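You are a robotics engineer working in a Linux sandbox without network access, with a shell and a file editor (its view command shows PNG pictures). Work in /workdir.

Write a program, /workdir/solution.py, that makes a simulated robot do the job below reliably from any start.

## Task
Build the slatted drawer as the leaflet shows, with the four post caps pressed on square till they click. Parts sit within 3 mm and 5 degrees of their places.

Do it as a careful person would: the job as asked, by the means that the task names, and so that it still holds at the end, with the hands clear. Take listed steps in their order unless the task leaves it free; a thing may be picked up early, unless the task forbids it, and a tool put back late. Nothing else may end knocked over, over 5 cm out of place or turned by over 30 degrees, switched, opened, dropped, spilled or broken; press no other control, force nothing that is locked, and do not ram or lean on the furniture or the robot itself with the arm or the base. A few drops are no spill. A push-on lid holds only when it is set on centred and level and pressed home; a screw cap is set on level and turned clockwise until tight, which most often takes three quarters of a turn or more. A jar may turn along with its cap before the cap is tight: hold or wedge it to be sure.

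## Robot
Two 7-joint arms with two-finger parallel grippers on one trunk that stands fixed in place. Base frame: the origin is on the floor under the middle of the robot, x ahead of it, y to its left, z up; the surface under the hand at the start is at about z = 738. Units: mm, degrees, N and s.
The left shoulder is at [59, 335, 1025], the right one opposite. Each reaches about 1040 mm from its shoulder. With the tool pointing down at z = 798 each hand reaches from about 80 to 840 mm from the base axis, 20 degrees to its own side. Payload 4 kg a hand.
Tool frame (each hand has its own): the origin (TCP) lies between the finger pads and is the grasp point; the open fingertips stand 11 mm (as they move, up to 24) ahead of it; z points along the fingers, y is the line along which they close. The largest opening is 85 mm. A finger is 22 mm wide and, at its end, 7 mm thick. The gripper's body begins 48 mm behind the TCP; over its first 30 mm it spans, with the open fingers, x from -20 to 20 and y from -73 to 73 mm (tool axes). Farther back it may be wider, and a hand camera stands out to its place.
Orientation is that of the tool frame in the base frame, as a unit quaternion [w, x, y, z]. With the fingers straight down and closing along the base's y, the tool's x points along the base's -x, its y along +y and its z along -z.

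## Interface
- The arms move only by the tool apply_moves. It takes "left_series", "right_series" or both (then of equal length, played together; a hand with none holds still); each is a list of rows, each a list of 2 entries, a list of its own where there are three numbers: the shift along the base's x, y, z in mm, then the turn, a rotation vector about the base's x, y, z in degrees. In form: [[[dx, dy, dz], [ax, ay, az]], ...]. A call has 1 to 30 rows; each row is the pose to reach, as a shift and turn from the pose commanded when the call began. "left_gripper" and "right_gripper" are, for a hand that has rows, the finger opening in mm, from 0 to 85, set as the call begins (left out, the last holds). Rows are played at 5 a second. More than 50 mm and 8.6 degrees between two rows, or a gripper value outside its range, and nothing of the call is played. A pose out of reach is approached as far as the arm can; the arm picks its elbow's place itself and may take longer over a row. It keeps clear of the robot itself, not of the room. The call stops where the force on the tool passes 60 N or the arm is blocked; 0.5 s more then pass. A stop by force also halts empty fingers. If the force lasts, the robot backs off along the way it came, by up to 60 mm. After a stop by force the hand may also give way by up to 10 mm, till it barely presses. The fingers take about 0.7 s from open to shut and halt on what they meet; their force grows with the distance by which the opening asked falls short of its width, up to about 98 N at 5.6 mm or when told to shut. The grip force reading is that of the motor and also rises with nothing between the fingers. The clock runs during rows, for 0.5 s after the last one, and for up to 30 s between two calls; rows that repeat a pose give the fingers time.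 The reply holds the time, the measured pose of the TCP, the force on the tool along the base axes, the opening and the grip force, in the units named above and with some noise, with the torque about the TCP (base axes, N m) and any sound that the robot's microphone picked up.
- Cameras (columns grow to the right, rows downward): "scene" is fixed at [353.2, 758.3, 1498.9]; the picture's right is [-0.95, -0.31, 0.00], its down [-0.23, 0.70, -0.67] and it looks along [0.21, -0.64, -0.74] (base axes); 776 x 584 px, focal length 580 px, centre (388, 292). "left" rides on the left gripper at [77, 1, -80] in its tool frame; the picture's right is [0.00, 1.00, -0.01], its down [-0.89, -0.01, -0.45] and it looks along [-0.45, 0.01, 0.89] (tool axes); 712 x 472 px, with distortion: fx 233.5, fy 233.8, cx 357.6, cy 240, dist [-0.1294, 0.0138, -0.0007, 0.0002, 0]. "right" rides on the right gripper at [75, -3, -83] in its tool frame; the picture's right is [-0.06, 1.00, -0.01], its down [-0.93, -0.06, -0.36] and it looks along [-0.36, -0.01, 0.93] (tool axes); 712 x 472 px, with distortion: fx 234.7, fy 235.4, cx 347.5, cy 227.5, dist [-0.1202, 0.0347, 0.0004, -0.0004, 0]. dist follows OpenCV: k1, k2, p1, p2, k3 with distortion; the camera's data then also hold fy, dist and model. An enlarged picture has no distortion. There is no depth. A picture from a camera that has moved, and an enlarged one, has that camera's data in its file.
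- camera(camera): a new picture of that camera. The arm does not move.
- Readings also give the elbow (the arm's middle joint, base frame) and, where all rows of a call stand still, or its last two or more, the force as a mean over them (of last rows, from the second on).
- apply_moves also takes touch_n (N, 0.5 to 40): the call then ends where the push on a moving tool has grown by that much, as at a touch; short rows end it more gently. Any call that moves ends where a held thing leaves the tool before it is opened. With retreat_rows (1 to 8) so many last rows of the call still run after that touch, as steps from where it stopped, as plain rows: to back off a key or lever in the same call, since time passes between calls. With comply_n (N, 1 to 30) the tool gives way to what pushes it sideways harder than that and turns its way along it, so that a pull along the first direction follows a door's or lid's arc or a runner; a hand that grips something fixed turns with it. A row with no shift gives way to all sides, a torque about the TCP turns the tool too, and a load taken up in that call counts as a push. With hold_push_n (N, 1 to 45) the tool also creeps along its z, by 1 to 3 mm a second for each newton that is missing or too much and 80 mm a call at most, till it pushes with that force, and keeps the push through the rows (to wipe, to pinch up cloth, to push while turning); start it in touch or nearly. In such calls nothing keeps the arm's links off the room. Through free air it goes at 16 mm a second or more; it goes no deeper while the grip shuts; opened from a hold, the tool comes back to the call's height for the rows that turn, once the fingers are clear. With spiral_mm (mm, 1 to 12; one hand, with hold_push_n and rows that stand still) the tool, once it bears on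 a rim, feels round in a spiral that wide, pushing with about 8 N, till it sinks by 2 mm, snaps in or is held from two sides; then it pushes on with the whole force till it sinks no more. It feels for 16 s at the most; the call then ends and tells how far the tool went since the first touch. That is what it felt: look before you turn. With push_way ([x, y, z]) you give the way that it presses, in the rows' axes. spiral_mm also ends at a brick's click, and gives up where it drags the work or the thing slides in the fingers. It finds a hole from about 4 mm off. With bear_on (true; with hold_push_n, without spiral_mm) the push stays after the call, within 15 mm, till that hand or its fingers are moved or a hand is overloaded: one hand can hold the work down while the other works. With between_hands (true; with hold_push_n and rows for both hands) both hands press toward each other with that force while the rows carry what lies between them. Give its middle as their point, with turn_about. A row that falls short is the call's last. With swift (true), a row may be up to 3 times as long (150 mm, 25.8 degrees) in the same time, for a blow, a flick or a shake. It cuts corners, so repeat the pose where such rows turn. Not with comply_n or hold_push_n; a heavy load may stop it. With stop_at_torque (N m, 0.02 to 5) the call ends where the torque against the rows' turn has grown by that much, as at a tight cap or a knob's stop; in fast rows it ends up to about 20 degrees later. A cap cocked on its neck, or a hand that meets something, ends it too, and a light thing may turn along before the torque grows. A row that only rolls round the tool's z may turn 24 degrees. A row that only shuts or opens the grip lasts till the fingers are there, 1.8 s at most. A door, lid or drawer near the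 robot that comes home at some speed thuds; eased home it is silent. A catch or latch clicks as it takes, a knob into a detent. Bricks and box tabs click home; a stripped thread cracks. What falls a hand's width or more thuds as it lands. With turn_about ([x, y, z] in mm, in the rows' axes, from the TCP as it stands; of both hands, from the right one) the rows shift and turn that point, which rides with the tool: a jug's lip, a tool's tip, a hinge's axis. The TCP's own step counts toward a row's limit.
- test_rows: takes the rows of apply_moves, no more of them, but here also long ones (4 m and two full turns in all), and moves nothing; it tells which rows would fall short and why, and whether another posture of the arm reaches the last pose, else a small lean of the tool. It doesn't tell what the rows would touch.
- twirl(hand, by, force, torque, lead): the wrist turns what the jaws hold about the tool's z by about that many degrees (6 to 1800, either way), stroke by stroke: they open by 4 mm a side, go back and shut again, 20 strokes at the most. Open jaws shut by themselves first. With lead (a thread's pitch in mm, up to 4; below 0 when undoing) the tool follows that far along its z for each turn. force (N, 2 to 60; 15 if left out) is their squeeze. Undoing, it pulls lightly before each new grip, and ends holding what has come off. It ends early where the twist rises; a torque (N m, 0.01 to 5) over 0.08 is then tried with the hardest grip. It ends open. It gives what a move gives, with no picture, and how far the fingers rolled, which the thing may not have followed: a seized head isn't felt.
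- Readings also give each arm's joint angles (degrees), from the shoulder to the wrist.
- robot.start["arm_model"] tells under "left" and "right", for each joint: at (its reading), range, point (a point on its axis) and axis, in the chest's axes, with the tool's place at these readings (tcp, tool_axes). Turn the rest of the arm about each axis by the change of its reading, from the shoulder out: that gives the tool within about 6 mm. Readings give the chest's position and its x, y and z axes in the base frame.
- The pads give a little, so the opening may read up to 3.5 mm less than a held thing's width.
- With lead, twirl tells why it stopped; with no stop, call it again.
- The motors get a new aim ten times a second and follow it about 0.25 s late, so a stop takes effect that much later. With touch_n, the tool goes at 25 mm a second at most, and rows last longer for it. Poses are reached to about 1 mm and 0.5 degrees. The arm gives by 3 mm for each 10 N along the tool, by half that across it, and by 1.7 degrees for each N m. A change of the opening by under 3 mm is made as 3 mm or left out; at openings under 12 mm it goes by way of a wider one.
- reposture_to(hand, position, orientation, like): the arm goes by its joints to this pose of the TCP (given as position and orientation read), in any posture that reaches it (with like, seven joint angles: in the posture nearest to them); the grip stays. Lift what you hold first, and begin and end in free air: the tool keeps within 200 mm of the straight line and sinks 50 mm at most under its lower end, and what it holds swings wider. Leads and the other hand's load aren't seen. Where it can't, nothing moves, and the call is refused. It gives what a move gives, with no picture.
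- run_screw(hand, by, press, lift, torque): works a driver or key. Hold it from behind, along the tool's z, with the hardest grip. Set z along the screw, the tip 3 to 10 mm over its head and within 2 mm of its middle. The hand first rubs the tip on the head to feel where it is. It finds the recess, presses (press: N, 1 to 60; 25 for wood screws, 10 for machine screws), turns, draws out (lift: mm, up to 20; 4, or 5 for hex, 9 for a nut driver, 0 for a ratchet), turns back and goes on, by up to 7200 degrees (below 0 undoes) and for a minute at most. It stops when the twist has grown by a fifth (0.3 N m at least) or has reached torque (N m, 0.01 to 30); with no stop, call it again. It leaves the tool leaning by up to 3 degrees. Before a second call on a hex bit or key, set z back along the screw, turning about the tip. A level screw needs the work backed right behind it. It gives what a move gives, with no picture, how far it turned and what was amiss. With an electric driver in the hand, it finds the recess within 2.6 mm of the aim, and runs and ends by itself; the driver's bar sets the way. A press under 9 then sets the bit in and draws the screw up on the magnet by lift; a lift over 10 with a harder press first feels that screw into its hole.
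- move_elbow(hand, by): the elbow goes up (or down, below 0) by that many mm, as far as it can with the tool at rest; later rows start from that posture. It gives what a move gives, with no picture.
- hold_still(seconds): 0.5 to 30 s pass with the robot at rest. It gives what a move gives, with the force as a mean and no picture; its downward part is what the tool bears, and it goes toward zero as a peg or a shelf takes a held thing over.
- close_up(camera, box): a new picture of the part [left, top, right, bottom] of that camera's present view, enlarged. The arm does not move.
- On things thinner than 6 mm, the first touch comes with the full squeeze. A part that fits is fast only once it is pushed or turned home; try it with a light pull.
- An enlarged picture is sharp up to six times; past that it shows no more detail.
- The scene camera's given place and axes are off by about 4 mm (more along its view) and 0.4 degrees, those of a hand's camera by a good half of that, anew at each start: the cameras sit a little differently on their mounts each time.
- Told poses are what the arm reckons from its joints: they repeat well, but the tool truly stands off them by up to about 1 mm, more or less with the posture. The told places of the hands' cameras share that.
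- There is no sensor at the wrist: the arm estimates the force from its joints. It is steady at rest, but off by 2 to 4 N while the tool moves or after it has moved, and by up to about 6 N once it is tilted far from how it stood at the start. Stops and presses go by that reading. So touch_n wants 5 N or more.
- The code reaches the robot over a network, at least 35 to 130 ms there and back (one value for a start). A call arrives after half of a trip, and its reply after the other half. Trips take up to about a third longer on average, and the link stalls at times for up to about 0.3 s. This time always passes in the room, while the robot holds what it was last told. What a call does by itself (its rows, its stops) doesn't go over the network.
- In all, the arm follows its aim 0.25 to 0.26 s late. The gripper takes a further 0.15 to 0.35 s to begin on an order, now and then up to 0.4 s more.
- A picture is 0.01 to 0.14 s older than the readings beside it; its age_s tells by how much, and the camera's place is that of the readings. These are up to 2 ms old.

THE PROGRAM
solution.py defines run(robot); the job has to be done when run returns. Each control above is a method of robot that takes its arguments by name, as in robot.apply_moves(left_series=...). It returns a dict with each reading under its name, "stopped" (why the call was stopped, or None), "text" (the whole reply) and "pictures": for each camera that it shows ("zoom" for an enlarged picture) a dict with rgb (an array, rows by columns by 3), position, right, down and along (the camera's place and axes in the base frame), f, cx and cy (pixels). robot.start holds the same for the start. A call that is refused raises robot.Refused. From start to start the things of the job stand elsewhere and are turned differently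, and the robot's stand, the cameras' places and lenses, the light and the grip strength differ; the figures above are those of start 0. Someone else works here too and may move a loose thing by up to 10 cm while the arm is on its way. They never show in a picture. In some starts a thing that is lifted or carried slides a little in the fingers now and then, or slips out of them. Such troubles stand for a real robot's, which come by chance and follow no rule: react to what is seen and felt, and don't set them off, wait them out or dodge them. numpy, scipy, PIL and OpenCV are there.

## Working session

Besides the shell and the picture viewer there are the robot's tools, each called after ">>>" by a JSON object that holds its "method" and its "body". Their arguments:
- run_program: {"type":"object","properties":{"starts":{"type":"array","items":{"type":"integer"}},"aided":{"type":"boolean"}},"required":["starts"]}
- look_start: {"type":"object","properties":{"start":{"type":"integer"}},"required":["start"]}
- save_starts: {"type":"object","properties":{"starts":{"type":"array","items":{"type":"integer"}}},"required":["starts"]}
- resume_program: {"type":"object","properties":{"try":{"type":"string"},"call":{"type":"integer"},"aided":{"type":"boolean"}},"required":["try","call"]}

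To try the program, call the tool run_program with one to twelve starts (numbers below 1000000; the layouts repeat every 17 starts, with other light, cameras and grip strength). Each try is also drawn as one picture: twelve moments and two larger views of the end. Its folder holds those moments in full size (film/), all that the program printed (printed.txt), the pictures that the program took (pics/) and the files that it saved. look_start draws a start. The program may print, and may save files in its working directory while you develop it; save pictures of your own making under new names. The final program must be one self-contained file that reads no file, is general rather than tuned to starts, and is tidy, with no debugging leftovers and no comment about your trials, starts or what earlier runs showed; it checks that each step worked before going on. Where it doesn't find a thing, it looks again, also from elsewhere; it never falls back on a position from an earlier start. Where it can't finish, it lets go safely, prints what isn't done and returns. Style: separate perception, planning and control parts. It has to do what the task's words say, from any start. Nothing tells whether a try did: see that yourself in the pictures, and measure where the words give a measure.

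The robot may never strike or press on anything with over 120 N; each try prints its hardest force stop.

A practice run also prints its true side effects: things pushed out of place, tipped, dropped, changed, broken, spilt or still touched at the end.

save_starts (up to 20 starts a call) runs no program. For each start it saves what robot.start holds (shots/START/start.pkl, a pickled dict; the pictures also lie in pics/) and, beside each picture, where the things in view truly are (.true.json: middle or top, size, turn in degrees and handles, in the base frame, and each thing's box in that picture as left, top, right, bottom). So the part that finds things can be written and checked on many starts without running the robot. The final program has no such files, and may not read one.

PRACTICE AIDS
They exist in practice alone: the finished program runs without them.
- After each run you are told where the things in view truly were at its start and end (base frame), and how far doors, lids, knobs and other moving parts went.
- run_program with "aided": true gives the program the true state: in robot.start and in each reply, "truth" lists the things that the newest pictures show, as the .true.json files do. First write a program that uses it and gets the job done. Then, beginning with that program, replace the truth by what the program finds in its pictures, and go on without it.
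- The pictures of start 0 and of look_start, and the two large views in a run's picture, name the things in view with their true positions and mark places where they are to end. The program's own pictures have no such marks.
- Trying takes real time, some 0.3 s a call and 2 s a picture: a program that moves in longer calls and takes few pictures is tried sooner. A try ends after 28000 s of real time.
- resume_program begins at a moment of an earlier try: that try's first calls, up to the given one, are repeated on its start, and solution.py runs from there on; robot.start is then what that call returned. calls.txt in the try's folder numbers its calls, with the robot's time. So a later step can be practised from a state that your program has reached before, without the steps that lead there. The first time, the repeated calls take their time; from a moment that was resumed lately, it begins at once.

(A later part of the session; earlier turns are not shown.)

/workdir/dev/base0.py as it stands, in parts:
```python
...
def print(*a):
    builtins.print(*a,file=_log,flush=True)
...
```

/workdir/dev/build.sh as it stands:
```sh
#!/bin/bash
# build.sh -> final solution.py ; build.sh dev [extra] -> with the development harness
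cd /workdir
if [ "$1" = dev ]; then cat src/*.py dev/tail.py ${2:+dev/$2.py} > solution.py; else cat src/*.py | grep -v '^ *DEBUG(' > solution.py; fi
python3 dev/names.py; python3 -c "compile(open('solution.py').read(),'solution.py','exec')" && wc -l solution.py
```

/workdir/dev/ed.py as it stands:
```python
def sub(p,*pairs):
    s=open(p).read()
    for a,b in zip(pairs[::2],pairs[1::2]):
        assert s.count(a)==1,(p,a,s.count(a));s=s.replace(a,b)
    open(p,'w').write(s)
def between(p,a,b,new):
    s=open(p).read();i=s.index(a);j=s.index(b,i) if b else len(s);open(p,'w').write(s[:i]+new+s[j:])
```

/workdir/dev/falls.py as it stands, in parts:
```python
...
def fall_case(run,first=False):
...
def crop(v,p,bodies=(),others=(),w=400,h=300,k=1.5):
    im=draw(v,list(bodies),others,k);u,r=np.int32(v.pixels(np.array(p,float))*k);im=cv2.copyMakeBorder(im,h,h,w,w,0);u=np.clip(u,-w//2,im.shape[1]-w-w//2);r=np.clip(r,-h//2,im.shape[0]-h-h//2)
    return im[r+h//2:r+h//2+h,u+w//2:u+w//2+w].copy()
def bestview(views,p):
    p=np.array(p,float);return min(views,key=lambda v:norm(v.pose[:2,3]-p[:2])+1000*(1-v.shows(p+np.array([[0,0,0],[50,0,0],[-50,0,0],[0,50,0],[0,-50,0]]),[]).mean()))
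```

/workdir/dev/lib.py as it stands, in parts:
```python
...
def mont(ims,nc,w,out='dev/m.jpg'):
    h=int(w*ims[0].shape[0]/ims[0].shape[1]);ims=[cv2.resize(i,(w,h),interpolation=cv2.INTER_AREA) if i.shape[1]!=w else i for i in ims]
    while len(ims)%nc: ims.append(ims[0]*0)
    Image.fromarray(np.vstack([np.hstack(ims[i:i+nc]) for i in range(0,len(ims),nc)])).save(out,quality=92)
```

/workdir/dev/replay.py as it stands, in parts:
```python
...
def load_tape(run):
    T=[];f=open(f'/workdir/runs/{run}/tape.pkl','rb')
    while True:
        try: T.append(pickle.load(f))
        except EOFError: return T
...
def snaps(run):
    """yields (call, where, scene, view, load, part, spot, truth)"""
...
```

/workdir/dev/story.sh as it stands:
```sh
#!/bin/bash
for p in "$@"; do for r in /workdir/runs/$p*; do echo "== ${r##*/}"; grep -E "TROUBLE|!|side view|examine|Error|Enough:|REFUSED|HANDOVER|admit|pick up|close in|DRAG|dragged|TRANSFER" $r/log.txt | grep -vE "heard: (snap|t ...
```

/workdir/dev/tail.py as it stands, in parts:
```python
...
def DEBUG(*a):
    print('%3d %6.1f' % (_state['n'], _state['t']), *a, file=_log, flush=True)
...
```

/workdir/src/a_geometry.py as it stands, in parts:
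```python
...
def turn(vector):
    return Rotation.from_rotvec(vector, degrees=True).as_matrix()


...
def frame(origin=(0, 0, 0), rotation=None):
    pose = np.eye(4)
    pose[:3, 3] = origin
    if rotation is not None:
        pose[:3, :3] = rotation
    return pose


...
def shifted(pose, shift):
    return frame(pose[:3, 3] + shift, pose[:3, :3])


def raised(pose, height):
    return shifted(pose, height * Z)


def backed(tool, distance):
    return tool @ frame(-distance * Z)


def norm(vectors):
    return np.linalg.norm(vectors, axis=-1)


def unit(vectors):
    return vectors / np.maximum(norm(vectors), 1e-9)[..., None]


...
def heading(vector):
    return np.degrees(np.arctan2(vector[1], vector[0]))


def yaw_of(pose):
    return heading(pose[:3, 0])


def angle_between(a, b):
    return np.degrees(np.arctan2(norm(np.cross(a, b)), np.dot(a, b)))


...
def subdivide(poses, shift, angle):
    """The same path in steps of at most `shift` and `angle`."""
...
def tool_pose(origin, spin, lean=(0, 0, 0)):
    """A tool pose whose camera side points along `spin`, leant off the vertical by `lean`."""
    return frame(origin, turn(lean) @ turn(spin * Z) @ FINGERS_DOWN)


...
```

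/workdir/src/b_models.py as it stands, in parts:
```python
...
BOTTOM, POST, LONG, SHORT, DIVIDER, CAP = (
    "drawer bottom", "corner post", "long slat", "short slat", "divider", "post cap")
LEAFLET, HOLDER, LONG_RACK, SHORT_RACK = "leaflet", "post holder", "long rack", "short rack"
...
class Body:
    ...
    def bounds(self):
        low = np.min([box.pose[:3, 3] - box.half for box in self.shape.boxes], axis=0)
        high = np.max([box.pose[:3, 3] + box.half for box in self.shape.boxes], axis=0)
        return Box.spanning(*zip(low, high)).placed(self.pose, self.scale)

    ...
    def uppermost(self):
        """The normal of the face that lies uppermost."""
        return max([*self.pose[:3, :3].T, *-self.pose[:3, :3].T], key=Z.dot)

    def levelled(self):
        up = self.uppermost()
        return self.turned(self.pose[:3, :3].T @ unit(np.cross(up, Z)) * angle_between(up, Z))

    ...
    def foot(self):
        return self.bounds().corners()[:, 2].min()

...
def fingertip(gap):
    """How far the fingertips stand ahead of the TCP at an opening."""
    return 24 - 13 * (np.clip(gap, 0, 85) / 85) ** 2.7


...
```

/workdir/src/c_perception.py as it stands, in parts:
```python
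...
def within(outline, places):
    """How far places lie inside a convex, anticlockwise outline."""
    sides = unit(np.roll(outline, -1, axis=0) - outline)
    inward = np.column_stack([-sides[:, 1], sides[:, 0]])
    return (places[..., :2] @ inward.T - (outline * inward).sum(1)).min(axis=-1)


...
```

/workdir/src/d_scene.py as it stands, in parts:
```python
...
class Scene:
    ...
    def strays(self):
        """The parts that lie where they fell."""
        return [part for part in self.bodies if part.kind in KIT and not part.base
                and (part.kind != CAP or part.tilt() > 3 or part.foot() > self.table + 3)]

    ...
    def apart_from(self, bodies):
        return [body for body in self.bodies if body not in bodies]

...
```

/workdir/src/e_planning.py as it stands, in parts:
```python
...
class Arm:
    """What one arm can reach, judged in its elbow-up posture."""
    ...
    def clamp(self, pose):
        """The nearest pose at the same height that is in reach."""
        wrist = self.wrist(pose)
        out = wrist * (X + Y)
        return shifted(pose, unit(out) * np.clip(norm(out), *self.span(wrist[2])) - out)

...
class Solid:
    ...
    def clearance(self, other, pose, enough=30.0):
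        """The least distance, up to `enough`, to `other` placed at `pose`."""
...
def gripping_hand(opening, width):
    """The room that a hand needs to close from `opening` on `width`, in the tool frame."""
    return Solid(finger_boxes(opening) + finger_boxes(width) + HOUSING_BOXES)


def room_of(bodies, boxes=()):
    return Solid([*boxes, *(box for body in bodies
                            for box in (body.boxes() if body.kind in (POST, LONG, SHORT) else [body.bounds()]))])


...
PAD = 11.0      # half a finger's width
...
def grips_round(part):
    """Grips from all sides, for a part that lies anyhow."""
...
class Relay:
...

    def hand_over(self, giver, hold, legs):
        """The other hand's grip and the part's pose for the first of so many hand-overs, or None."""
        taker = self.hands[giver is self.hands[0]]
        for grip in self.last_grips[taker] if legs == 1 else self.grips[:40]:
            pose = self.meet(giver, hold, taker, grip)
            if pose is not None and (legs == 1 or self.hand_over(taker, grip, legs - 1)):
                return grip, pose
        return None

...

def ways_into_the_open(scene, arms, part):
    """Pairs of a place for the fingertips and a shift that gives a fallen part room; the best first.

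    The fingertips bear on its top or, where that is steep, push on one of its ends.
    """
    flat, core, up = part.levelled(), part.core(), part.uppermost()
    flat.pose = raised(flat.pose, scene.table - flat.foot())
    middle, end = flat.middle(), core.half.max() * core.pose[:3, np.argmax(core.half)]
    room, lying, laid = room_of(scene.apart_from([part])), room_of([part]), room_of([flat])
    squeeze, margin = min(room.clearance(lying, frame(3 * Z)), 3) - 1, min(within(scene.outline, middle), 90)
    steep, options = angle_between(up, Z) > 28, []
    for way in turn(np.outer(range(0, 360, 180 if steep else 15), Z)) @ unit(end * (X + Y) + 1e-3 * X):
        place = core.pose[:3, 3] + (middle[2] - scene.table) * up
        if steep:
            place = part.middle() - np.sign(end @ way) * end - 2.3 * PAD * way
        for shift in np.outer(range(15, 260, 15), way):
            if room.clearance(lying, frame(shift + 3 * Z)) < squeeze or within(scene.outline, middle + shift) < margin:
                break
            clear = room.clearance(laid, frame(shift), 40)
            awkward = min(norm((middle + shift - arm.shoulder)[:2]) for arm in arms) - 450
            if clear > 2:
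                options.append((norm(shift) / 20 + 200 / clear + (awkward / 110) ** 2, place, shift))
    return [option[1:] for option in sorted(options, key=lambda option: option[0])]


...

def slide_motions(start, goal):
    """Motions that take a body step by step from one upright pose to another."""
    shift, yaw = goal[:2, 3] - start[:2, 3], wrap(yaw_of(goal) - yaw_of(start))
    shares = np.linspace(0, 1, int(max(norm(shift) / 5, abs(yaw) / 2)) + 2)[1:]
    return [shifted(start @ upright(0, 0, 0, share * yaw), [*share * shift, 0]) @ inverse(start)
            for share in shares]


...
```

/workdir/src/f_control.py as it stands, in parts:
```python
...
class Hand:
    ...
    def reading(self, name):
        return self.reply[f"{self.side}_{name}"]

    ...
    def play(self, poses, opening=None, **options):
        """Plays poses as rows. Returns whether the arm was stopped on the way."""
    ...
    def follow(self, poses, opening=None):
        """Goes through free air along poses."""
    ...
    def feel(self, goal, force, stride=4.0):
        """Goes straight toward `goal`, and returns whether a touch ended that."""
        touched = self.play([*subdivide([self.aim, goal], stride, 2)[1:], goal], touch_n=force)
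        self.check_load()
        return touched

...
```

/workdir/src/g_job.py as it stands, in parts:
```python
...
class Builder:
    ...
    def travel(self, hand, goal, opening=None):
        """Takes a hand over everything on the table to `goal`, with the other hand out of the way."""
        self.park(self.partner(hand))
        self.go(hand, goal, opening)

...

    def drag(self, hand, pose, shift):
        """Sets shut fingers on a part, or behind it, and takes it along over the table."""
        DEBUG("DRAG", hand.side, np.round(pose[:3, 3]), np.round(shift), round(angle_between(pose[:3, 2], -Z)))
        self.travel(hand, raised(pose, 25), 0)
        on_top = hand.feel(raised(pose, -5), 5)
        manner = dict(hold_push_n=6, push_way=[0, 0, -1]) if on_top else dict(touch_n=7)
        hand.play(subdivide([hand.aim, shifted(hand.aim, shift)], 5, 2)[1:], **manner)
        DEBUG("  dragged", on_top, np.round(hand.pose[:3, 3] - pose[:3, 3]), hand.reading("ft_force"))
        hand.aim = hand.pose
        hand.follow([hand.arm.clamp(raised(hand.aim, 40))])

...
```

>>> {"method": "resume_program", "body": {"try": "017_start16", "call": 357, "aided": true}}

```text
start 16: the program ran to its end; ended at 1249 s after 266 calls; force stops 0; side effects: none; picture: runs/020_start16/film.png
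truly, at the start (base frame, mm): drawer bottom middle [526.0, 36.0, 752.0], turned -95.0 degrees; corner post middle [545.0, -175.0, 808.0], turned -14.0 degrees; corner post middle [527.0, -234.0, 808.0], turned -112.0 degrees; corner post middle [510.0, -293.0, 808.0], turned -112.0 degrees; corner post middle [492.0, -352.0, 808.0], turned 160.0 degrees; long slat middle [409.0, 344.0, 779.0], turned 86.0 degrees; long slat middle [445.0, 342.0, 779.0], turned 86.0 degrees; long slat middle [481.0, 340.0, 779.0], turned 86.0 degrees; long slat middle [517.0, 338.0, 779.0], turned 86.0 degrees; short slat middle [570.0, 287.0, 779.0], turned 83.0 degrees; short slat middle [605.0, 283.0, 779.0], turned 83.0 degrees; short slat middle [641.0, 278.0, 779.0], turned 83.0 degrees; short slat middle [677.0, 274.0, 779.0], turned 83.0 degrees; divider middle [712.0, 270.0, 806.0], turned 83.0 degrees; post cap middle [328.0, -95.0, 750.0], turned -98.0 degrees; post cap middle [322.0, 26.0, 750.0], turned 57.0 degrees
truly, at the end (base frame, mm): drawer bottom middle [527.0, 38.0, 752.0], turned -95.0 degrees; corner post middle [611.0, 153.0, 806.0], turned 175.0 degrees; corner post middle [463.0, 166.0, 806.0], turned -95.0 degrees; corner post middle [442.0, -77.0, 806.0], turned -4.0 degrees; corner post middle [590.0, -90.0, 806.0], turned 85.0 degrees; long slat middle [601.0, 32.0, 785.0], turned 85.0 degrees; long slat middle [452.0, 45.0, 785.0], turned 85.0 degrees; long slat middle [479.0, 340.0, 779.0], turned 87.0 degrees; long slat middle [504.0, 339.0, 782.0], turned 87.0 degrees; short slat middle [517.0, -83.0, 785.0], turned 175.0 degrees; short slat middle [537.0, 160.0, 785.0], turned 175.0 degrees; short slat middle [538.0, 160.0, 833.0], turned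 175.0 degrees; short slat middle [516.0, -82.0, 833.0], turned 175.0 degrees; divider middle [569.0, 287.0, 806.0], turned 83.0 degrees; post cap middle [328.0, -95.0, 750.0], turned -98.0 degrees; post cap middle [322.0, 26.0, 750.0], turned 57.0 degrees
Not done: no long slat can be taken to its place. Not in place: 1 x divider, 2 x long slat, 4 x post cap
```

>>> {"method": "resume_program", "body": {"try": "016_start3", "call": 380, "aided": true}}

```text
start 3: the program ran to its end; ended at 1178 s after 229 calls; force stops 0; side effects: none; picture: runs/021_start3/film.png
truly, at the start (base frame, mm): drawer bottom middle [597.0, 38.0, 756.0], turned 5.0 degrees; corner post middle [621.0, -107.0, 810.0], turned 10.0 degrees; corner post middle [626.0, -166.0, 810.0], turned -86.0 degrees; corner post middle [630.0, -224.0, 810.0], turned -171.0 degrees; corner post middle [635.0, -283.0, 810.0], turned 8.0 degrees; long slat middle [414.0, 276.0, 782.0], turned 95.0 degrees; long slat middle [449.0, 279.0, 782.0], turned 95.0 degrees; long slat middle [483.0, 281.0, 782.0], turned 95.0 degrees; long slat middle [517.0, 284.0, 782.0], turned 95.0 degrees; short slat middle [587.0, 333.0, 782.0], turned 89.0 degrees; short slat middle [622.0, 332.0, 782.0], turned 88.0 degrees; short slat middle [656.0, 330.0, 782.0], turned 88.0 degrees; short slat middle [691.0, 329.0, 782.0], turned 88.0 degrees; divider middle [725.0, 328.0, 807.0], turned 88.0 degrees; post cap middle [515.0, -159.0, 754.0], turned 58.0 degrees; post cap middle [769.0, -247.0, 754.0], turned 49.0 degrees
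truly, at the end (base frame, mm): drawer bottom middle [597.0, 38.0, 756.0], turned 5.0 degrees; corner post middle [720.0, -23.0, 808.0], turned 95.0 degrees; corner post middle [707.0, 119.0, 808.0], turned -174.0 degrees; corner post middle [488.0, -44.0, 808.0], turned 5.0 degrees; corner post middle [475.0, 98.0, 808.0], turned -85.0 degrees; long slat middle [591.0, 108.0, 833.0], turned -175.0 degrees; long slat middle [604.0, -33.0, 833.0], turned 5.0 degrees; long slat middle [604.0, -34.0, 788.0], turned 5.0 degrees; long slat middle [591.0, 108.0, 788.0], turned 5.0 degrees; short slat middle [714.0, 48.0, 788.0], turned 95.0 degrees; short slat middle [481.0, 27.0, 788.0], turned 95.0 degrees; short slat middle [714.0, 48.0, 833.0], turned 95.0 degrees; short slat middle [481.0, 27.0, 833.0], turned -85.0 degrees; divider middle [597.0, 37.0, 797.0], turned -85.0 degrees; post cap middle [515.0, -159.0, 754.0], turned 58.0 degrees; post cap middle [769.0, -247.0, 754.0], turned 49.0 degrees
tion.py", line 2562, in advance
    if not self.scene.strays() and not any(self.scene.missing(k) for k in KIT): raise Enough('ALL PARTS ARE BACK')
                                                                                ^^^^^^^^^^^^^^^^^^^^^^^^^^^^^^^^^^
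<run_path>.Enough: ALL PARTS ARE BACK
```

>>> {"method": "resume_program", "body": {"try": "017_start6", "call": 196, "aided": true}}

```text
start 6: the program ran to its end; ended at 439 s after 59 calls; force stops 0; side effects: none; picture: runs/022_start6/film.png
truly, at the start (base frame, mm): drawer bottom middle [582.0, -73.0, 757.0], turned 170.0 degrees; corner post middle [490.0, -246.0, 809.0], turned -32.0 degrees; corner post middle [461.0, -293.0, 809.0], turned -122.0 degrees; corner post middle [431.0, -340.0, 809.0], turned -116.0 degrees; corner post middle [402.0, -387.0, 809.0], turned -126.0 degrees; long slat middle [375.0, 209.0, 782.0], turned 78.0 degrees; long slat middle [407.0, 202.0, 782.0], turned 78.0 degrees; long slat middle [439.0, 195.0, 782.0], turned 78.0 degrees; long slat middle [476.0, 210.0, 782.0], turned 78.0 degrees; short slat middle [590.0, 227.0, 782.0], turned 105.0 degrees; short slat middle [622.0, 235.0, 782.0], turned 105.0 degrees; short slat middle [653.0, 244.0, 782.0], turned 105.0 degrees; short slat middle [685.0, 252.0, 782.0], turned 105.0 degrees; divider middle [716.0, 261.0, 806.0], turned 105.0 degrees; post cap middle [301.0, -437.0, 756.0], turned -114.0 degrees; post cap middle [318.0, -77.0, 756.0], turned -170.0 degrees
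truly, at the end (base frame, mm): drawer bottom middle [583.0, -73.0, 757.0], turned 170.0 degrees; corner post middle [680.0, -159.0, 807.0], turned 80.0 degrees; corner post middle [486.0, 12.0, 807.0], turned -100.0 degrees; corner post middle [431.0, -340.0, 809.0], turned -116.0 degrees; corner post middle [463.0, -120.0, 807.0], turned -10.0 degrees; long slat middle [375.0, 209.0, 782.0], turned 78.0 degrees; long slat middle [407.0, 202.0, 782.0], turned 78.0 degrees; long slat middle [439.0, 195.0, 782.0], turned 78.0 degrees; long slat middle [476.0, 210.0, 782.0], turned 78.0 degrees; short slat middle [590.0, 227.0, 782.0], turned 105.0 degrees; short slat middle [622.0, 235.0, 782.0], turned 105.0 degrees; short slat middle [653.0, 244.0, 782.0], turned 105.0 degrees; short slat middle [685.0, 252.0, 782.0], turned 105.0 degrees; divider middle [716.0, 261.0, 806.0], turned 105.0 degrees; post cap middle [301.0, -437.0, 756.0], turned -114.0 degrees; post cap middle [318.0, -77.0, 756.0], turned -170.0 degrees
tion.py", line 2562, in advance
    if not self.scene.strays() and not any(self.scene.missing(k) for k in KIT): raise Enough('ALL PARTS ARE BACK')
                                                                                ^^^^^^^^^^^^^^^^^^^^^^^^^^^^^^^^^^
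<run_path>.Enough: ALL PARTS ARE BACK
```

```bash
cd /workdir && N=16 dev/story.sh 020 021 022
```

```text
== 020_start16
 43  748.5   admit long slat 0.9 58 err(0.1 0.7 0.6, -0.5 tilt 59)
 43  748.5 TROUBLE no long slat can be taken to its place
 87  846.2   admit long slat 0.93 61 err(-0.4 0.6 0.7, -0.5 tilt 59)
 87  846.2 TROUBLE no long slat can be taken to its place
132  945.4   admit long slat 0.91 57 err(0.2 0.7 0.7, -0.5 tilt 59)
132  945.4 TROUBLE no long slat can be taken to its place
176 1037.7   admit long slat 0.89 58 err(0.1 0.8 0.6, -0.5 tilt 59)
176 1037.7 TROUBLE no long slat can be taken to its place
220 1133.9   admit long slat 0.92 57 err(0.1 0.8 0.6, -0.5 tilt 59)
220 1133.9 TROUBLE no long slat can be taken to its place
264 1228.9   admit long slat 0.91 57 err(0.1 0.6 0.6, -0.5 tilt 59)
264 1228.9 TROUBLE no long slat can be taken to its place
== 021_start3
 44  827.3   admit divider 0.91 90 err(0.8 -0.2 0.1, 0.4 tilt 90)
 44  827.3 DRAG left [775. 327. 778.] [ 38. -24.   0.] 15
 47  842.9   dragged True [ 39. -23.   3.] [-1.4, -1.4, 6.6]
 49  845.2 TROUBLE a divider lay where the fingers could not close on it
 94  921.0   admit divider 0.98 90 err(0.8 -0.2 0.1, 0.5 tilt 90)
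 94  921.0 DRAG left [812. 307. 778.] [15. -0.  0.] 15
 97  935.0   dragged True [16. -1.  3.] [-1.2, -2.8, 5.1]
 99  937.3 TROUBLE a divider lay where the fingers could not close on it
143 1008.4   admit divider 0.97 90 err(1.2 -0.1 0.1, 0.0 tilt 90)
143 1008.4 DRAG left [825. 307. 778.] [10. 11.  0.] 15
146 1021.4   dragged True [10. 10.  2.] [0.5, -4.9, 4.9]
148 1023.7 TROUBLE a divider lay where the fingers could not close on it
193 1096.8   admit divider 0.97 90 err(1.2 -0.8 0.1, 0.0 tilt 90)
193 1096.8   pick up divider left 65.8 legs 1 width 76 lean 45 1
198 1109.9   close in divider 1.0 [-0.8 0.8 1.4 | 0.3 0.1 0.3] err(0.1 -0.1 2.2, 0.0 tilt 90) 
205 1124.4   side view [1.7 -0.3 -0.1 | 0.0 0.1 -0.4]
== 022_start6
 41  403.9   admit corner post 0.9 0 err(0.4 0.5 -0.5, 0.5 tilt 0)
 41  403.9   pick up corner post right 0.4 legs 0 width 25 lean 0 52
 45  415.4   close in corner post 0.97 [-0.9 -0.1 2.1 | -0.0 0.1 -0.1] err(-0.2 -0.2 2.7, 0.6 tilt 0) 
 49  422.2 TRANSFER corner post right tilt 0 cost 0.4 seat [-116.   71.    0.]
<run_path>.Enough: ALL PARTS ARE BACK
```

```bash
cd /workdir && cat > /tmp/e.py <<'E'
exec(open('/workdir/dev/ed.py').read())
between('src/e_planning.py','def ways_into_the_open','def slide_motions','''def ways_into_the_open(scene, arms, part, strides):
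    """Paths, made of `strides`, that take a fallen part to where it has room; the best first."""
    flat = part.levelled()
    flat.pose = raised(flat.pose, scene.table - flat.foot())
    room, lying, laid = room_of(scene.apart_from([part])), room_of([part]), room_of([flat])
    middle, squeeze = part.middle(), min(room.clearance(lying, frame(3 * Z)) - 2.5, 1)
    margin = min(within(scene.outline, middle), 90)
    paths, tried, options = [[np.zeros(3)]], {(0, 0, 0)}, []
    for path, stride in ((path, stride) for path in paths for stride in strides if len(path) < 24):
        shift = path[-1] + stride
        if tuple(np.round(shift)) not in tried:
            tried.add(tuple(np.round(shift)))
            if room.clearance(lying, frame(shift + 3 * Z), 2) > squeeze and within(scene.outline, middle + shift) >= margin:
                paths.append(path + [shift])
                clear = room.clearance(laid, frame(shift), 40)
                reach = min(norm((middle + shift - arm.shoulder)[:2]) for arm in arms)
                if clear > 2:
                    options.append((len(path) + 250 / clear + ((reach - 440) / 100) ** 4, paths[-1]))
    return [path for _, path in sorted(options, key=lambda option: option[0])]


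def plan_drag(scene, hands, part):
    """The hand and the tool's path for taking a fallen part into the open with shut fingers, or None.

    The fingertips bear on its top or, where that is steep, push on one of its ends.
    """
    core, up = part.core(), part.uppermost()
    middle, end = core.pose[:3, 3], core.half.max() * core.pose[:3, np.argmax(core.half)]
    ways = turn(np.outer((0, 180, 90, 270), Z)) @ unit(end * (X + Y) + 1e-3 * X)
    contacts = [(middle + np.abs(up @ core.pose[:3, :3]) @ core.half * up, ways)]
    if angle_between(up, Z) > 28:
        contacts = [(middle - np.sign(end @ way) * end - 2.6 * PAD * way, way[None]) for way in ways[:2]] + contacts
    room, hull = room_of(scene.apart_from([part])), gripping_hand(0, 0)
    for place, strides in contacts:
        for shifts in ways_into_the_open(scene, [hand.arm for hand in hands], part, 15 * strides)[:20]:
            options = []
            for hand, spin, lean in itertools.product(hands, range(0, 360, 30), (0, 15, 30)):
                out = unit((place - hand.arm.shoulder) * (X + Y))
                pose = backed(tool_pose(place, heading(ways[0]) + spin, lean * np.cross(out, Z)), fingertip(0))
                path = [shifted(pose, shift) for shift in shifts]
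                options.append((lean / 5 + max(map(hand.arm.strain, [raised(pose, 40), *path])), hand, path))
            for cost, hand, path in sorted(options, key=lambda option: option[0]):
                if np.isfinite(cost) and all(room.clearance(hull, pose, 5) > 4 for pose in path):
                    return hand, path
    return None


''')
between('src/g_job.py','    def drag(self','    def hand_over','''    def drag(self, hand, path):
        """Sets shut fingers on a part, or behind it, and takes it along over the table."""
        DEBUG("DRAG", hand.side, np.round(path[0][:3, 3]), np.round(path[-1][:3, 3]), len(path), round(angle_between(path[0][:3, 2], -Z)))
        self.travel(hand, raised(path[0], 25), 0)
        on_top = hand.feel(raised(path[0], -5), 5)
        manner = dict(hold_push_n=6, push_way=[0, 0, -1]) if on_top else dict(touch_n=7)
        hand.play(subdivide([raised(pose, hand.aim[2, 3] - pose[2, 3]) for pose in path], 6, 2)[1:], **manner)
        DEBUG("  dragged", on_top, np.round(hand.pose[:3, 3] - path[-1][:3, 3]), hand.reading("ft_force"))
        hand.aim = hand.pose
        hand.follow([hand.arm.clamp(raised(hand.aim, 40))])

''')
E
python3 /tmp/e.py; cat > dev/t23.py <<'E'
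exec(open('/workdir/dev/falls.py').read())
from types import SimpleNamespace as NS
class H: pass
start=load_tape('017_start12')[0][2];hands=[H(),H()]
for h,s in zip(hands,('left','right')): h.side=s;h.arm=Arm(s,start)
for run in sys.argv[1:]:
    S=next(s.S for s in snaps(run) if s.S.strays());p=S.strays()[0];t=time.time();d=plan_drag(S,hands,p)
    print(run,p.kind,np.round(p.middle()),round(time.time()-t,1),d and (d[0].side,len(d[1]),[np.round(q[:3,3]).tolist() for q in d[1][::3]]),within(S.outline,p.middle()))
    if not d:
        room=room_of(S.apart_from([p]));w=p.pose[:3,0]
        print([round(room.clearance(room_of([p]),frame(k*w+3*Z)),1) for k in range(-240,241,30)])
E
OMP_NUM_THREADS=1 python3 dev/t23.py 020_start16 016_start3 017_start2 017_start9
```

```text
020_start16 long slat [504. 340. 783.] 1.4 ('left', 17, [[506.0, 340.0, 810.0], [509.0, 385.0, 810.0], [512.0, 429.0, 810.0], [515.0, 474.0, 810.0], [517.0, 519.0, 810.0], [548.0, 532.0, 810.0]]) 228.67070003138917
016_start3 divider [787. 327. 751.] 0.3 ('left', 24, [[774.0, 327.0, 778.0], [776.0, 372.0, 778.0], [777.0, 417.0, 778.0], [778.0, 462.0, 778.0], [733.0, 463.0, 778.0], [688.0, 464.0, 778.0], [643.0, 466.0, 778.0], [598.0, 467.0, 778.0]]) 220.49201490920746
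017_start2 corner post [513.  90. 763.] 0.3 ('left', 11, [[512.0, 88.0, 801.0], [514.0, 55.0, 801.0], [516.0, 21.0, 801.0], [497.0, -7.0, 801.0]]) 332.78720456252336
017_start9 corner post [ 577. -329.  749.] 0.3 ('right', 4, [[574.0, -329.0, 786.0], [531.0, -342.0, 786.0]]) 284.32067064819694
```

```bash
cd /workdir && sed -i 's/margin = min(within(scene.outline, middle), 90)/margin = min(within(scene.outline, middle), 55)/' src/e_planning.py && OMP_NUM_THREADS=1 python3 dev/t23.py 020_start16; dev/build.sh dev x6
```

```text
020_start16 long slat [504. 340. 783.] 1.7 ('left', 17, [[506.0, 340.0, 810.0], [509.0, 385.0, 810.0], [512.0, 429.0, 810.0], [515.0, 474.0, 810.0], [517.0, 519.0, 810.0], [548.0, 532.0, 810.0]]) 228.67070003138917
2570 solution.py
```

>>> {"method": "resume_program", "body": {"try": "017_start16", "call": 357, "aided": true}}

```text
start 16: the program ran to its end; ended at 1076 s after 185 calls; force stops 0; side effects: none; picture: runs/023_start16/film.png
truly, at the start (base frame, mm): drawer bottom middle [526.0, 36.0, 752.0], turned -95.0 degrees; corner post middle [545.0, -175.0, 808.0], turned -14.0 degrees; corner post middle [527.0, -234.0, 808.0], turned -112.0 degrees; corner post middle [510.0, -293.0, 808.0], turned -112.0 degrees; corner post middle [492.0, -352.0, 808.0], turned 160.0 degrees; long slat middle [409.0, 344.0, 779.0], turned 86.0 degrees; long slat middle [445.0, 342.0, 779.0], turned 86.0 degrees; long slat middle [481.0, 340.0, 779.0], turned 86.0 degrees; long slat middle [517.0, 338.0, 779.0], turned 86.0 degrees; short slat middle [570.0, 287.0, 779.0], turned 83.0 degrees; short slat middle [605.0, 283.0, 779.0], turned 83.0 degrees; short slat middle [641.0, 278.0, 779.0], turned 83.0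 degrees; short slat middle [677.0, 274.0, 779.0], turned 83.0 degrees; divider middle [712.0, 270.0, 806.0], turned 83.0 degrees; post cap middle [328.0, -95.0, 750.0], turned -98.0 degrees; post cap middle [322.0, 26.0, 750.0], turned 57.0 degrees
truly, at the end (base frame, mm): drawer bottom middle [527.0, 38.0, 752.0], turned -95.0 degrees; corner post middle [612.0, 153.0, 806.0], turned 175.0 degrees; corner post middle [463.0, 166.0, 806.0], turned -95.0 degrees; corner post middle [442.0, -77.0, 806.0], turned -4.0 degrees; corner post middle [590.0, -89.0, 806.0], turned 85.0 degrees; long slat middle [601.0, 32.0, 785.0], turned 85.0 degrees; long slat middle [452.0, 45.0, 785.0], turned 85.0 degrees; long slat middle [437.0, 461.0, 779.0], turned 132.0 degrees; long slat middle [601.0, 32.0, 833.0], turned 85.0 degrees; short slat middle [517.0, -83.0, 785.0], turned 175.0 degrees; short slat middle [537.0, 160.0, 785.0], turned 175.0 degrees; short slat middle [538.0, 160.0, 833.0], turned 175.0 degrees; short slat middle [516.0, -82.0, 833.0], turned 175.0 degrees; divider middle [569.0, 287.0, 806.0], turned 83.0 degrees; post cap middle [328.0, -95.0, 750.0], turned -98.0 degrees; post cap middle [322.0, 26.0, 750.0], turned 57.0 degrees
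tion.py", line 2568, in advance
    if not self.scene.strays() and not any(self.scene.missing(k) for k in KIT): raise Enough('ALL PARTS ARE BACK')
                                                                                ^^^^^^^^^^^^^^^^^^^^^^^^^^^^^^^^^^
<run_path>.Enough: ALL PARTS ARE BACK
```

```bash
cd /workdir && N=22 dev/story.sh 023
```

```text
== 023_start16
 43  742.2   admit long slat 0.91 57 err(0.0 0.7 0.7, -0.5 tilt 59)
 43  742.2 DRAG left [506. 340. 810.] [563. 531. 810.] 17 0
 47  770.3   dragged True [  0.   1. -44.] [-4.5, 1.3, 5.5]
 48  771.7 TROUBLE a long slat lay where the fingers could not close on it
 93  853.8   admit long slat 0.9 58 err(0.1 0.6 0.3, -0.3 tilt 59)
 93  853.8 DRAG left [519. 247. 806.] [474. 513. 806.] 19 0
 97  884.6   dragged False [-0.  0. -5.] [0.6, -1.5, 0.3]
 98  886.0 TROUBLE a long slat lay where the fingers could not close on it
151  998.5   admit long slat 0.97 83 err(-0.4 -0.2 1.0, 0.3 tilt 97)
151  998.5   pick up long slat left 5.5 legs 1 width 39 lean 13 28
155 1012.4   close in long slat 0.94 [0.4 0.3 0.6 | -0.0 -0.5 0.1] err(0.2 -0.0 -0.6, 0.2 tilt 97) 
162 1028.7   side view [-0.2 -0.9 -0.2 | -0.2 0.4 -0.2]
162 1028.7   examine 0.0 [-0.0 0.1 0.1 | 0.0 0.0 0.0]  err(-0.4 0.3 0.8, -1.0 tilt 135)
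162 1028.7 HANDOVER long slat left [507.  -0. 979.] 90
168 1040.1   close in long slat 0.97 [1.1 0.5 0.5 | -0.9 -1.3 -0.6] err(0.6 -0.2 0.4, 0.4 tilt 136) 
177 1058.5   side view [-0.8 -1.1 -0.3 | 0.2 1.2 0.5]
177 1058.5   examine 0.0 [0.1 -0.2 0.2 | 0.0 0.0 0.0]  err(0.8 0.6 -0.6, 1.1 tilt 134)
177 1058.5 TRANSFER long slat right tilt 10 cost 3.9 seat [  0. -71.  45.]
<run_path>.Enough: ALL PARTS ARE BACK
```

```bash
cd /workdir && cat > /tmp/t.py <<'E'
exec(open('/workdir/dev/falls.py').read())
T=load_tape('023_start16')
for i in [43,45,46,47,93,94,95,96,97,98]:
    n,k,r=T[i]
    print(i,r.get('left_position'),[(t['centre'],t['yaw'],t['tilt']) for t in r.get('truth') or [] if t['name']==LONG and t['centre'][1]>200])
ims=[]
for b in range(3):
    S,views,lost=fall_case('023_start16',b);p=(480,420,770);ims.append(crop(bestview(views,p),p,w=420,h=380,k=1.1))
mont(ims,3,420)
E
OMP_NUM_THREADS=1 python3 /tmp/t.py
```

```text
43 None [([479.0, 340.0, 779.0], 87.0, 6), ([504.0, 339.0, 782.0], 87.0, 59)]
45 [507.6, 339.0, 810.4] [([479.0, 340.0, 779.0], 87.0, 7), ([504.0, 339.0, 781.0], 87.0, 60)]
46 [514.5, 459.3, 788.4] [([472.0, 376.0, 779.0], 100.0, 5), ([497.0, 387.0, 784.0], 101.0, 51)]
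47 [563.5, 532.0, 766.7] [([472.0, 376.0, 779.0], 100.0, 6), ([495.0, 387.0, 782.0], 100.0, 59)]
93 None [([472.0, 376.0, 779.0], 100.0, 6), ([495.0, 387.0, 782.0], 100.0, 59)]
94 [518.9, 246.7, 831.2] [([472.0, 376.0, 779.0], 100.0, 6), ([495.0, 387.0, 782.0], 100.0, 59)]
95 [519.5, 246.8, 801.5] [([472.0, 376.0, 779.0], 100.0, 6), ([495.0, 387.0, 782.0], 100.0, 59)]
96 [496.1, 380.0, 802.0] [([447.0, 431.0, 779.0], 118.0, 6), ([440.0, 495.0, 779.0], 118.0, 65)]
97 [473.5, 513.1, 801.4] [([437.0, 461.0, 779.0], 132.0, 0), ([363.0, 576.0, 760.0], 141.0, 97)]
98 [473.5, 512.9, 841.7] [([437.0, 461.0, 779.0], 132.0, 0), ([363.0, 576.0, 760.0], 141.0, 97)]
```

View /workdir/dev/m.jpg

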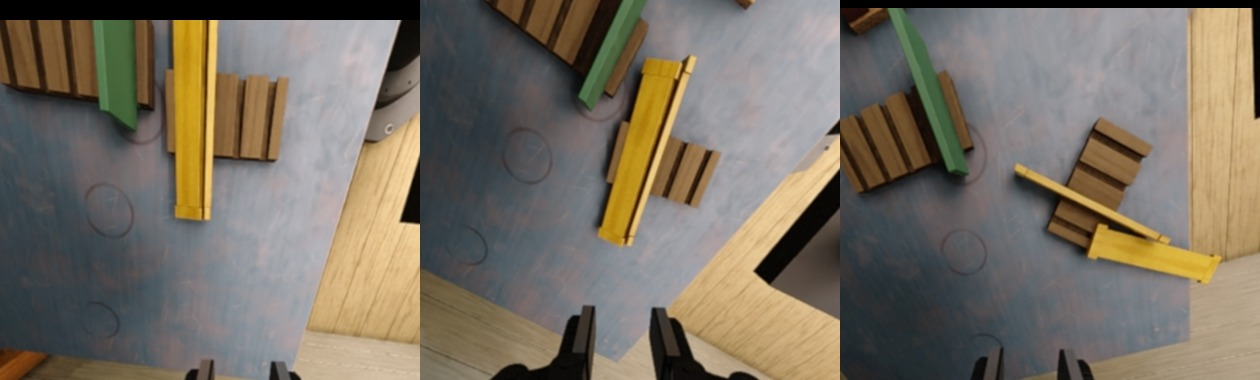

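```bash
cd /workdir && cat > /tmp/e.py <<'E'
exec(open('/workdir/dev/ed.py').read())
between('src/e_planning.py','def ways_into_the_open','def slide_motions','''def free_slides(scene, part, ways, most):
    """The shortest paths, of up to `most` strides along `ways`, on which a fallen part meets nothing."""
    room, lying, middle = room_of(scene.apart_from([part])), room_of([part]), part.middle()
    squeeze = min(room.clearance(lying, frame(3 * Z)) - 2.5, 1)
    margin = min(within(scene.outline, middle), 80)
    paths, tried = [[np.zeros(3)]], {(0, 0, 0)}
    for path in paths:
        for shift in path[-1] + 15 * ways if len(path) <= most else ():
            if (tuple(np.round(shift)) not in tried and within(scene.outline, middle + shift) >= margin
                    and room.clearance(lying, frame(shift + 3 * Z), 2) > squeeze):
                paths.append(path + [shift])
            tried.add(tuple(np.round(shift)))
    return paths[1:]


def ways_into_the_open(scene, arms, part):
    """Where fingertips can bear on a fallen part, each with a slide that gives it room; the best first."""
    box, up = part.bounds(), part.uppermost()
    middle, end = part.middle(), box.half.max() * box.pose[:3, np.argmax(box.half)]
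    ways = turn(np.outer((0, 180, 90, 270), Z)) @ unit(end * (X + Y) + 1e-3 * X)
    if angle_between(up, Z) > 28:       # too steep to bear on: a push on one end frees the other
        return [(middle - np.sign(end @ path[1]) * end - 1.6 * PAD * unit(path[1]), path)
                for path in free_slides(scene, part, ways[:2], 3)[::-1]]
    flat, options = part.levelled(), []
    room, laid = room_of(scene.apart_from([part])), room_of([flat])
    for path in free_slides(scene, part, ways, 24):
        clear = room.clearance(laid, frame(path[-1] + (scene.table - flat.foot()) * Z), 40)
        reach = min(norm((middle + path[-1] - arm.shoulder)[:2]) for arm in arms)
        if clear > 2:
            options.append((len(path) + 250 / clear + ((reach - 440) / 100) ** 4, path))
    top = middle + (flat.top() - flat.foot()) / 2 * up
    return [(top, path) for _, path in sorted(options, key=lambda option: option[0])[:20]]


def fingertip_path(scene, hands, part, place, shifts):
    """The hand and its poses for setting shut fingertips at a `place` on `part` and moving them, or None."""
    room, options = room_of(scene.apart_from([part])), []
    leans = [np.zeros(3)] + [angle * turn(way * Z) @ X for angle in (14, 28) for way in range(0, 360, 45)]
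    for hand, spin, lean in itertools.product(hands, range(0, 360, 30), leans):
        pose = backed(tool_pose(place, yaw_of(part.pose) + spin, lean), fingertip(0))
        path = [shifted(pose, shift) for shift in shifts]
        options.append((norm(lean) / 5 + max(map(hand.arm.strain, [raised(pose, 40), *path[::-3]])), hand, path))
    for cost, hand, path in sorted(options, key=lambda option: option[0]):
        if np.isfinite(cost) and all(room.clearance(gripping_hand(0, 0), pose, 4) > 3 for pose in path):
            return hand, path
    return None


def plan_drag(scene, hands, part):
    ways = ways_into_the_open(scene, [hand.arm for hand in hands], part)
    return next(filter(None, (fingertip_path(scene, hands, part, *way) for way in ways)), None)


''')
E
python3 /tmp/e.py; OMP_NUM_THREADS=1 python3 dev/t23.py 020_start16 016_start3 018_start2; dev/build.sh dev x6
```

```text
020_start16 long slat [504. 340. 783.] 0.1 ('left', 4, [[512.0, 471.0, 806.0], [509.0, 427.0, 806.0]]) 228.67070003138917
016_start3 divider [787. 327. 751.] 0.5 ('left', 25, [[782.0, 331.0, 778.0], [784.0, 376.0, 778.0], [785.0, 421.0, 778.0], [786.0, 466.0, 778.0], [757.0, 482.0, 778.0], [712.0, 483.0, 778.0], [667.0, 484.0, 778.0], [622.0, 485.0, 778.0], [577.0, 487.0, 778.0]]) 220.49201490920746
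018_start2 divider [519. 503. 758.] 0.1 ('left', 4, [[459.0, 566.0, 782.0], [490.0, 533.0, 782.0]]) 335.14987812542466
2576 solution.py
```

>>> {"method": "resume_program", "body": {"try": "017_start16", "call": 357, "aided": true}}

```text
start 16: the program ran to its end; ended at 1067 s after 181 calls; force stops 0; side effects: none; picture: runs/024_start16/film.png
truly, at the start (base frame, mm): drawer bottom middle [526.0, 36.0, 752.0], turned -95.0 degrees; corner post middle [545.0, -175.0, 808.0], turned -14.0 degrees; corner post middle [527.0, -234.0, 808.0], turned -112.0 degrees; corner post middle [510.0, -293.0, 808.0], turned -112.0 degrees; corner post middle [492.0, -352.0, 808.0], turned 160.0 degrees; long slat middle [409.0, 344.0, 779.0], turned 86.0 degrees; long slat middle [445.0, 342.0, 779.0], turned 86.0 degrees; long slat middle [481.0, 340.0, 779.0], turned 86.0 degrees; long slat middle [517.0, 338.0, 779.0], turned 86.0 degrees; short slat middle [570.0, 287.0, 779.0], turned 83.0 degrees; short slat middle [605.0, 283.0, 779.0], turned 83.0 degrees; short slat middle [641.0, 278.0, 779.0], turned 83.0 degrees; short slat middle [677.0, 274.0, 779.0], turned 83.0 degrees; divider middle [712.0, 270.0, 806.0], turned 83.0 degrees; post cap middle [328.0, -95.0, 750.0], turned -98.0 degrees; post cap middle [322.0, 26.0, 750.0], turned 57.0 degrees
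truly, at the end (base frame, mm): drawer bottom middle [527.0, 38.0, 752.0], turned -95.0 degrees; corner post middle [612.0, 154.0, 807.0], turned 175.0 degrees; corner post middle [463.0, 166.0, 806.0], turned -95.0 degrees; corner post middle [442.0, -77.0, 806.0], turned -4.0 degrees; corner post middle [590.0, -89.0, 806.0], turned 85.0 degrees; long slat middle [601.0, 32.0, 785.0], turned 85.0 degrees; long slat middle [452.0, 45.0, 785.0], turned 85.0 degrees; long slat middle [484.0, 375.0, 779.0], turned 102.0 degrees; long slat middle [601.0, 33.0, 833.0], turned -95.0 degrees; short slat middle [517.0, -83.0, 785.0], turned 175.0 degrees; short slat middle [537.0, 160.0, 785.0], turned 175.0 degrees; short slat middle [538.0, 161.0, 833.0], turned 175.0 degrees; short slat middle [516.0, -82.0, 833.0], turned 175.0 degrees; divider middle [569.0, 287.0, 806.0], turned 83.0 degrees; post cap middle [328.0, -95.0, 750.0], turned -98.0 degrees; post cap middle [322.0, 26.0, 750.0], turned 57.0 degrees
tion.py", line 2574, in advance
    if not self.scene.strays() and not any(self.scene.missing(k) for k in KIT): raise Enough('ALL PARTS ARE BACK')
                                                                                ^^^^^^^^^^^^^^^^^^^^^^^^^^^^^^^^^^
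<run_path>.Enough: ALL PARTS ARE BACK
```

```bash
cd /workdir && N=22 dev/story.sh 024
```

```text
== 024_start16
 43  747.2   admit long slat 0.9 57 err(0.1 0.8 0.6, -0.5 tilt 59)
 43  747.2 DRAG left [496. 208. 807.] [499. 253. 807.] 4 0
 47  772.9   dragged False [ 0.  0. -5.] [1.2, 0.0, 0.6]
 48  774.3 TROUBLE a long slat lay where the fingers could not close on it
 92  851.8   admit long slat 0.9 66 err(-0.5 0.4 0.4, 0.1 tilt 65)
 92  851.8 DRAG left [506. 379. 809.] [554. 544. 809.] 15 0
 96  879.5   dragged True [ -1.   1. -43.] [-3.8, 1.1, 4.1]
 98  881.8 TROUBLE a long slat lay where the fingers could not close on it
144  970.2   admit long slat 0.87 70 err(0.5 -0.1 0.8, 0.4 tilt 71)
144  970.2   pick up long slat left 63.0 legs 1 width 39 lean 61 1
149  991.5   close in long slat 0.99 [-0.2 0.7 0.8 | 0.1 0.4 0.2] err(0.5 0.3 0.9, 0.4 tilt 71) 
156 1005.4   side view [0.5 -0.4 -0.3 | -0.3 -0.0 0.9]
156 1005.4   examine 0.0 [-0.2 0.2 0.2 | 0.0 0.0 0.0]  err(0.3 -0.9 0.4, 0.8 tilt 45)
156 1005.4 HANDOVER long slat left [ 644.   31. 1056.] 83
163 1024.3   close in long slat 0.98 [-0.7 0.7 -1.1 | 0.4 -0.0 -0.0] err(-0.3 0.8 -0.3, 0.5 tilt 117) 
173 1049.5   side view [1.8 -1.2 -0.3 | -0.1 -0.7 0.7]
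173 1049.5   examine 0.0 [0.0 -0.2 0.2 | 0.0 0.0 0.0]  err(-1.2 0.1 0.7, -0.8 tilt 134)
173 1049.5 TRANSFER long slat right tilt 10 cost 3.9 seat [  0. -71.  45.]
<run_path>.Enough: ALL PARTS ARE BACK
```

```bash
cd /workdir && cat > /tmp/e.py <<'E'
exec(open('/workdir/dev/ed.py').read())
sub('src/e_planning.py','''    if angle_between(up, Z) > 28:       # too steep to bear on: a push on one end frees the other
''','''    if angle_between(up, Z) > 35 or part.foot() > scene.table + 4:
        # Fingers on its top would slip, or drag what it lies on: a short push frees one end instead.
''')
E
python3 /tmp/e.py; cat > /tmp/t.py <<'E'
exec(open('/workdir/dev/falls.py').read())
S=[s.S for s in snaps('024_start16') if s.S.strays() and 98<s.i<110][0];p=S.strays()[0]
print([(b.kind,np.round(b.middle())) for b in S.bodies if b.kind in (LONG,LONG_RACK) and b.middle()[1]>200])
for g in grips_round(p):
    tool=p.pose@g.pose
    if g.width>20 and angle_between(tool[:3,2],-p.uppermost())<1 and abs(g.pose[0,3])>60 and g.pose[0,0]>0:
        c=sorted((round(room_of([b]).clearance(gripping_hand(g.opening,g.width),tool),1),b.kind) for b in S.apart_from([p]))[:2]
        print(np.round(g.pose[:3,3]),np.round(tool[:3,3]),round(g.cost,1),c)
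E
OMP_NUM_THREADS=1 python3 /tmp/t.py
```

```text
[('long rack', array([463., 348., 758.])), ('long slat', array([477., 348., 779.])), ('long slat', array([504., 379., 781.]))]
[-69. -11.  24.] [508. 311. 794.] 3.7 [(np.float64(-19.4), 'divider'), (np.float64(-10.0), 'long rack')]
[ 69. -11.  24.] [510. 449. 790.] 3.7 [(np.float64(-5.0), 'long slat'), (30.0, 'corner post')]
[-86. -11.  24.] [508. 294. 794.] 4.4 [(np.float64(-19.3), 'divider'), (np.float64(-4.1), 'long slat')]
[ 86. -11.  24.] [510. 466. 789.] 4.4 [(np.float64(-4.2), 'long slat'), (30.0, 'corner post')]
[-69. -20.  24.] [512. 311. 802.] 5.2 [(np.float64(-15.2), 'divider'), (np.float64(-3.7), 'long slat')]
[ 69. -20.  24.] [514. 449. 798.] 5.2 [(np.float64(-4.7), 'long slat'), (30.0, 'corner post')]
[-86. -20.  24.] [511. 294. 803.] 5.8 [(np.float64(-13.9), 'divider'), (np.float64(-3.7), 'long slat')]
[ 86. -20.  24.] [514. 466. 797.] 5.8 [(np.float64(-4.1), 'long slat'), (30.0, 'corner post')]
```

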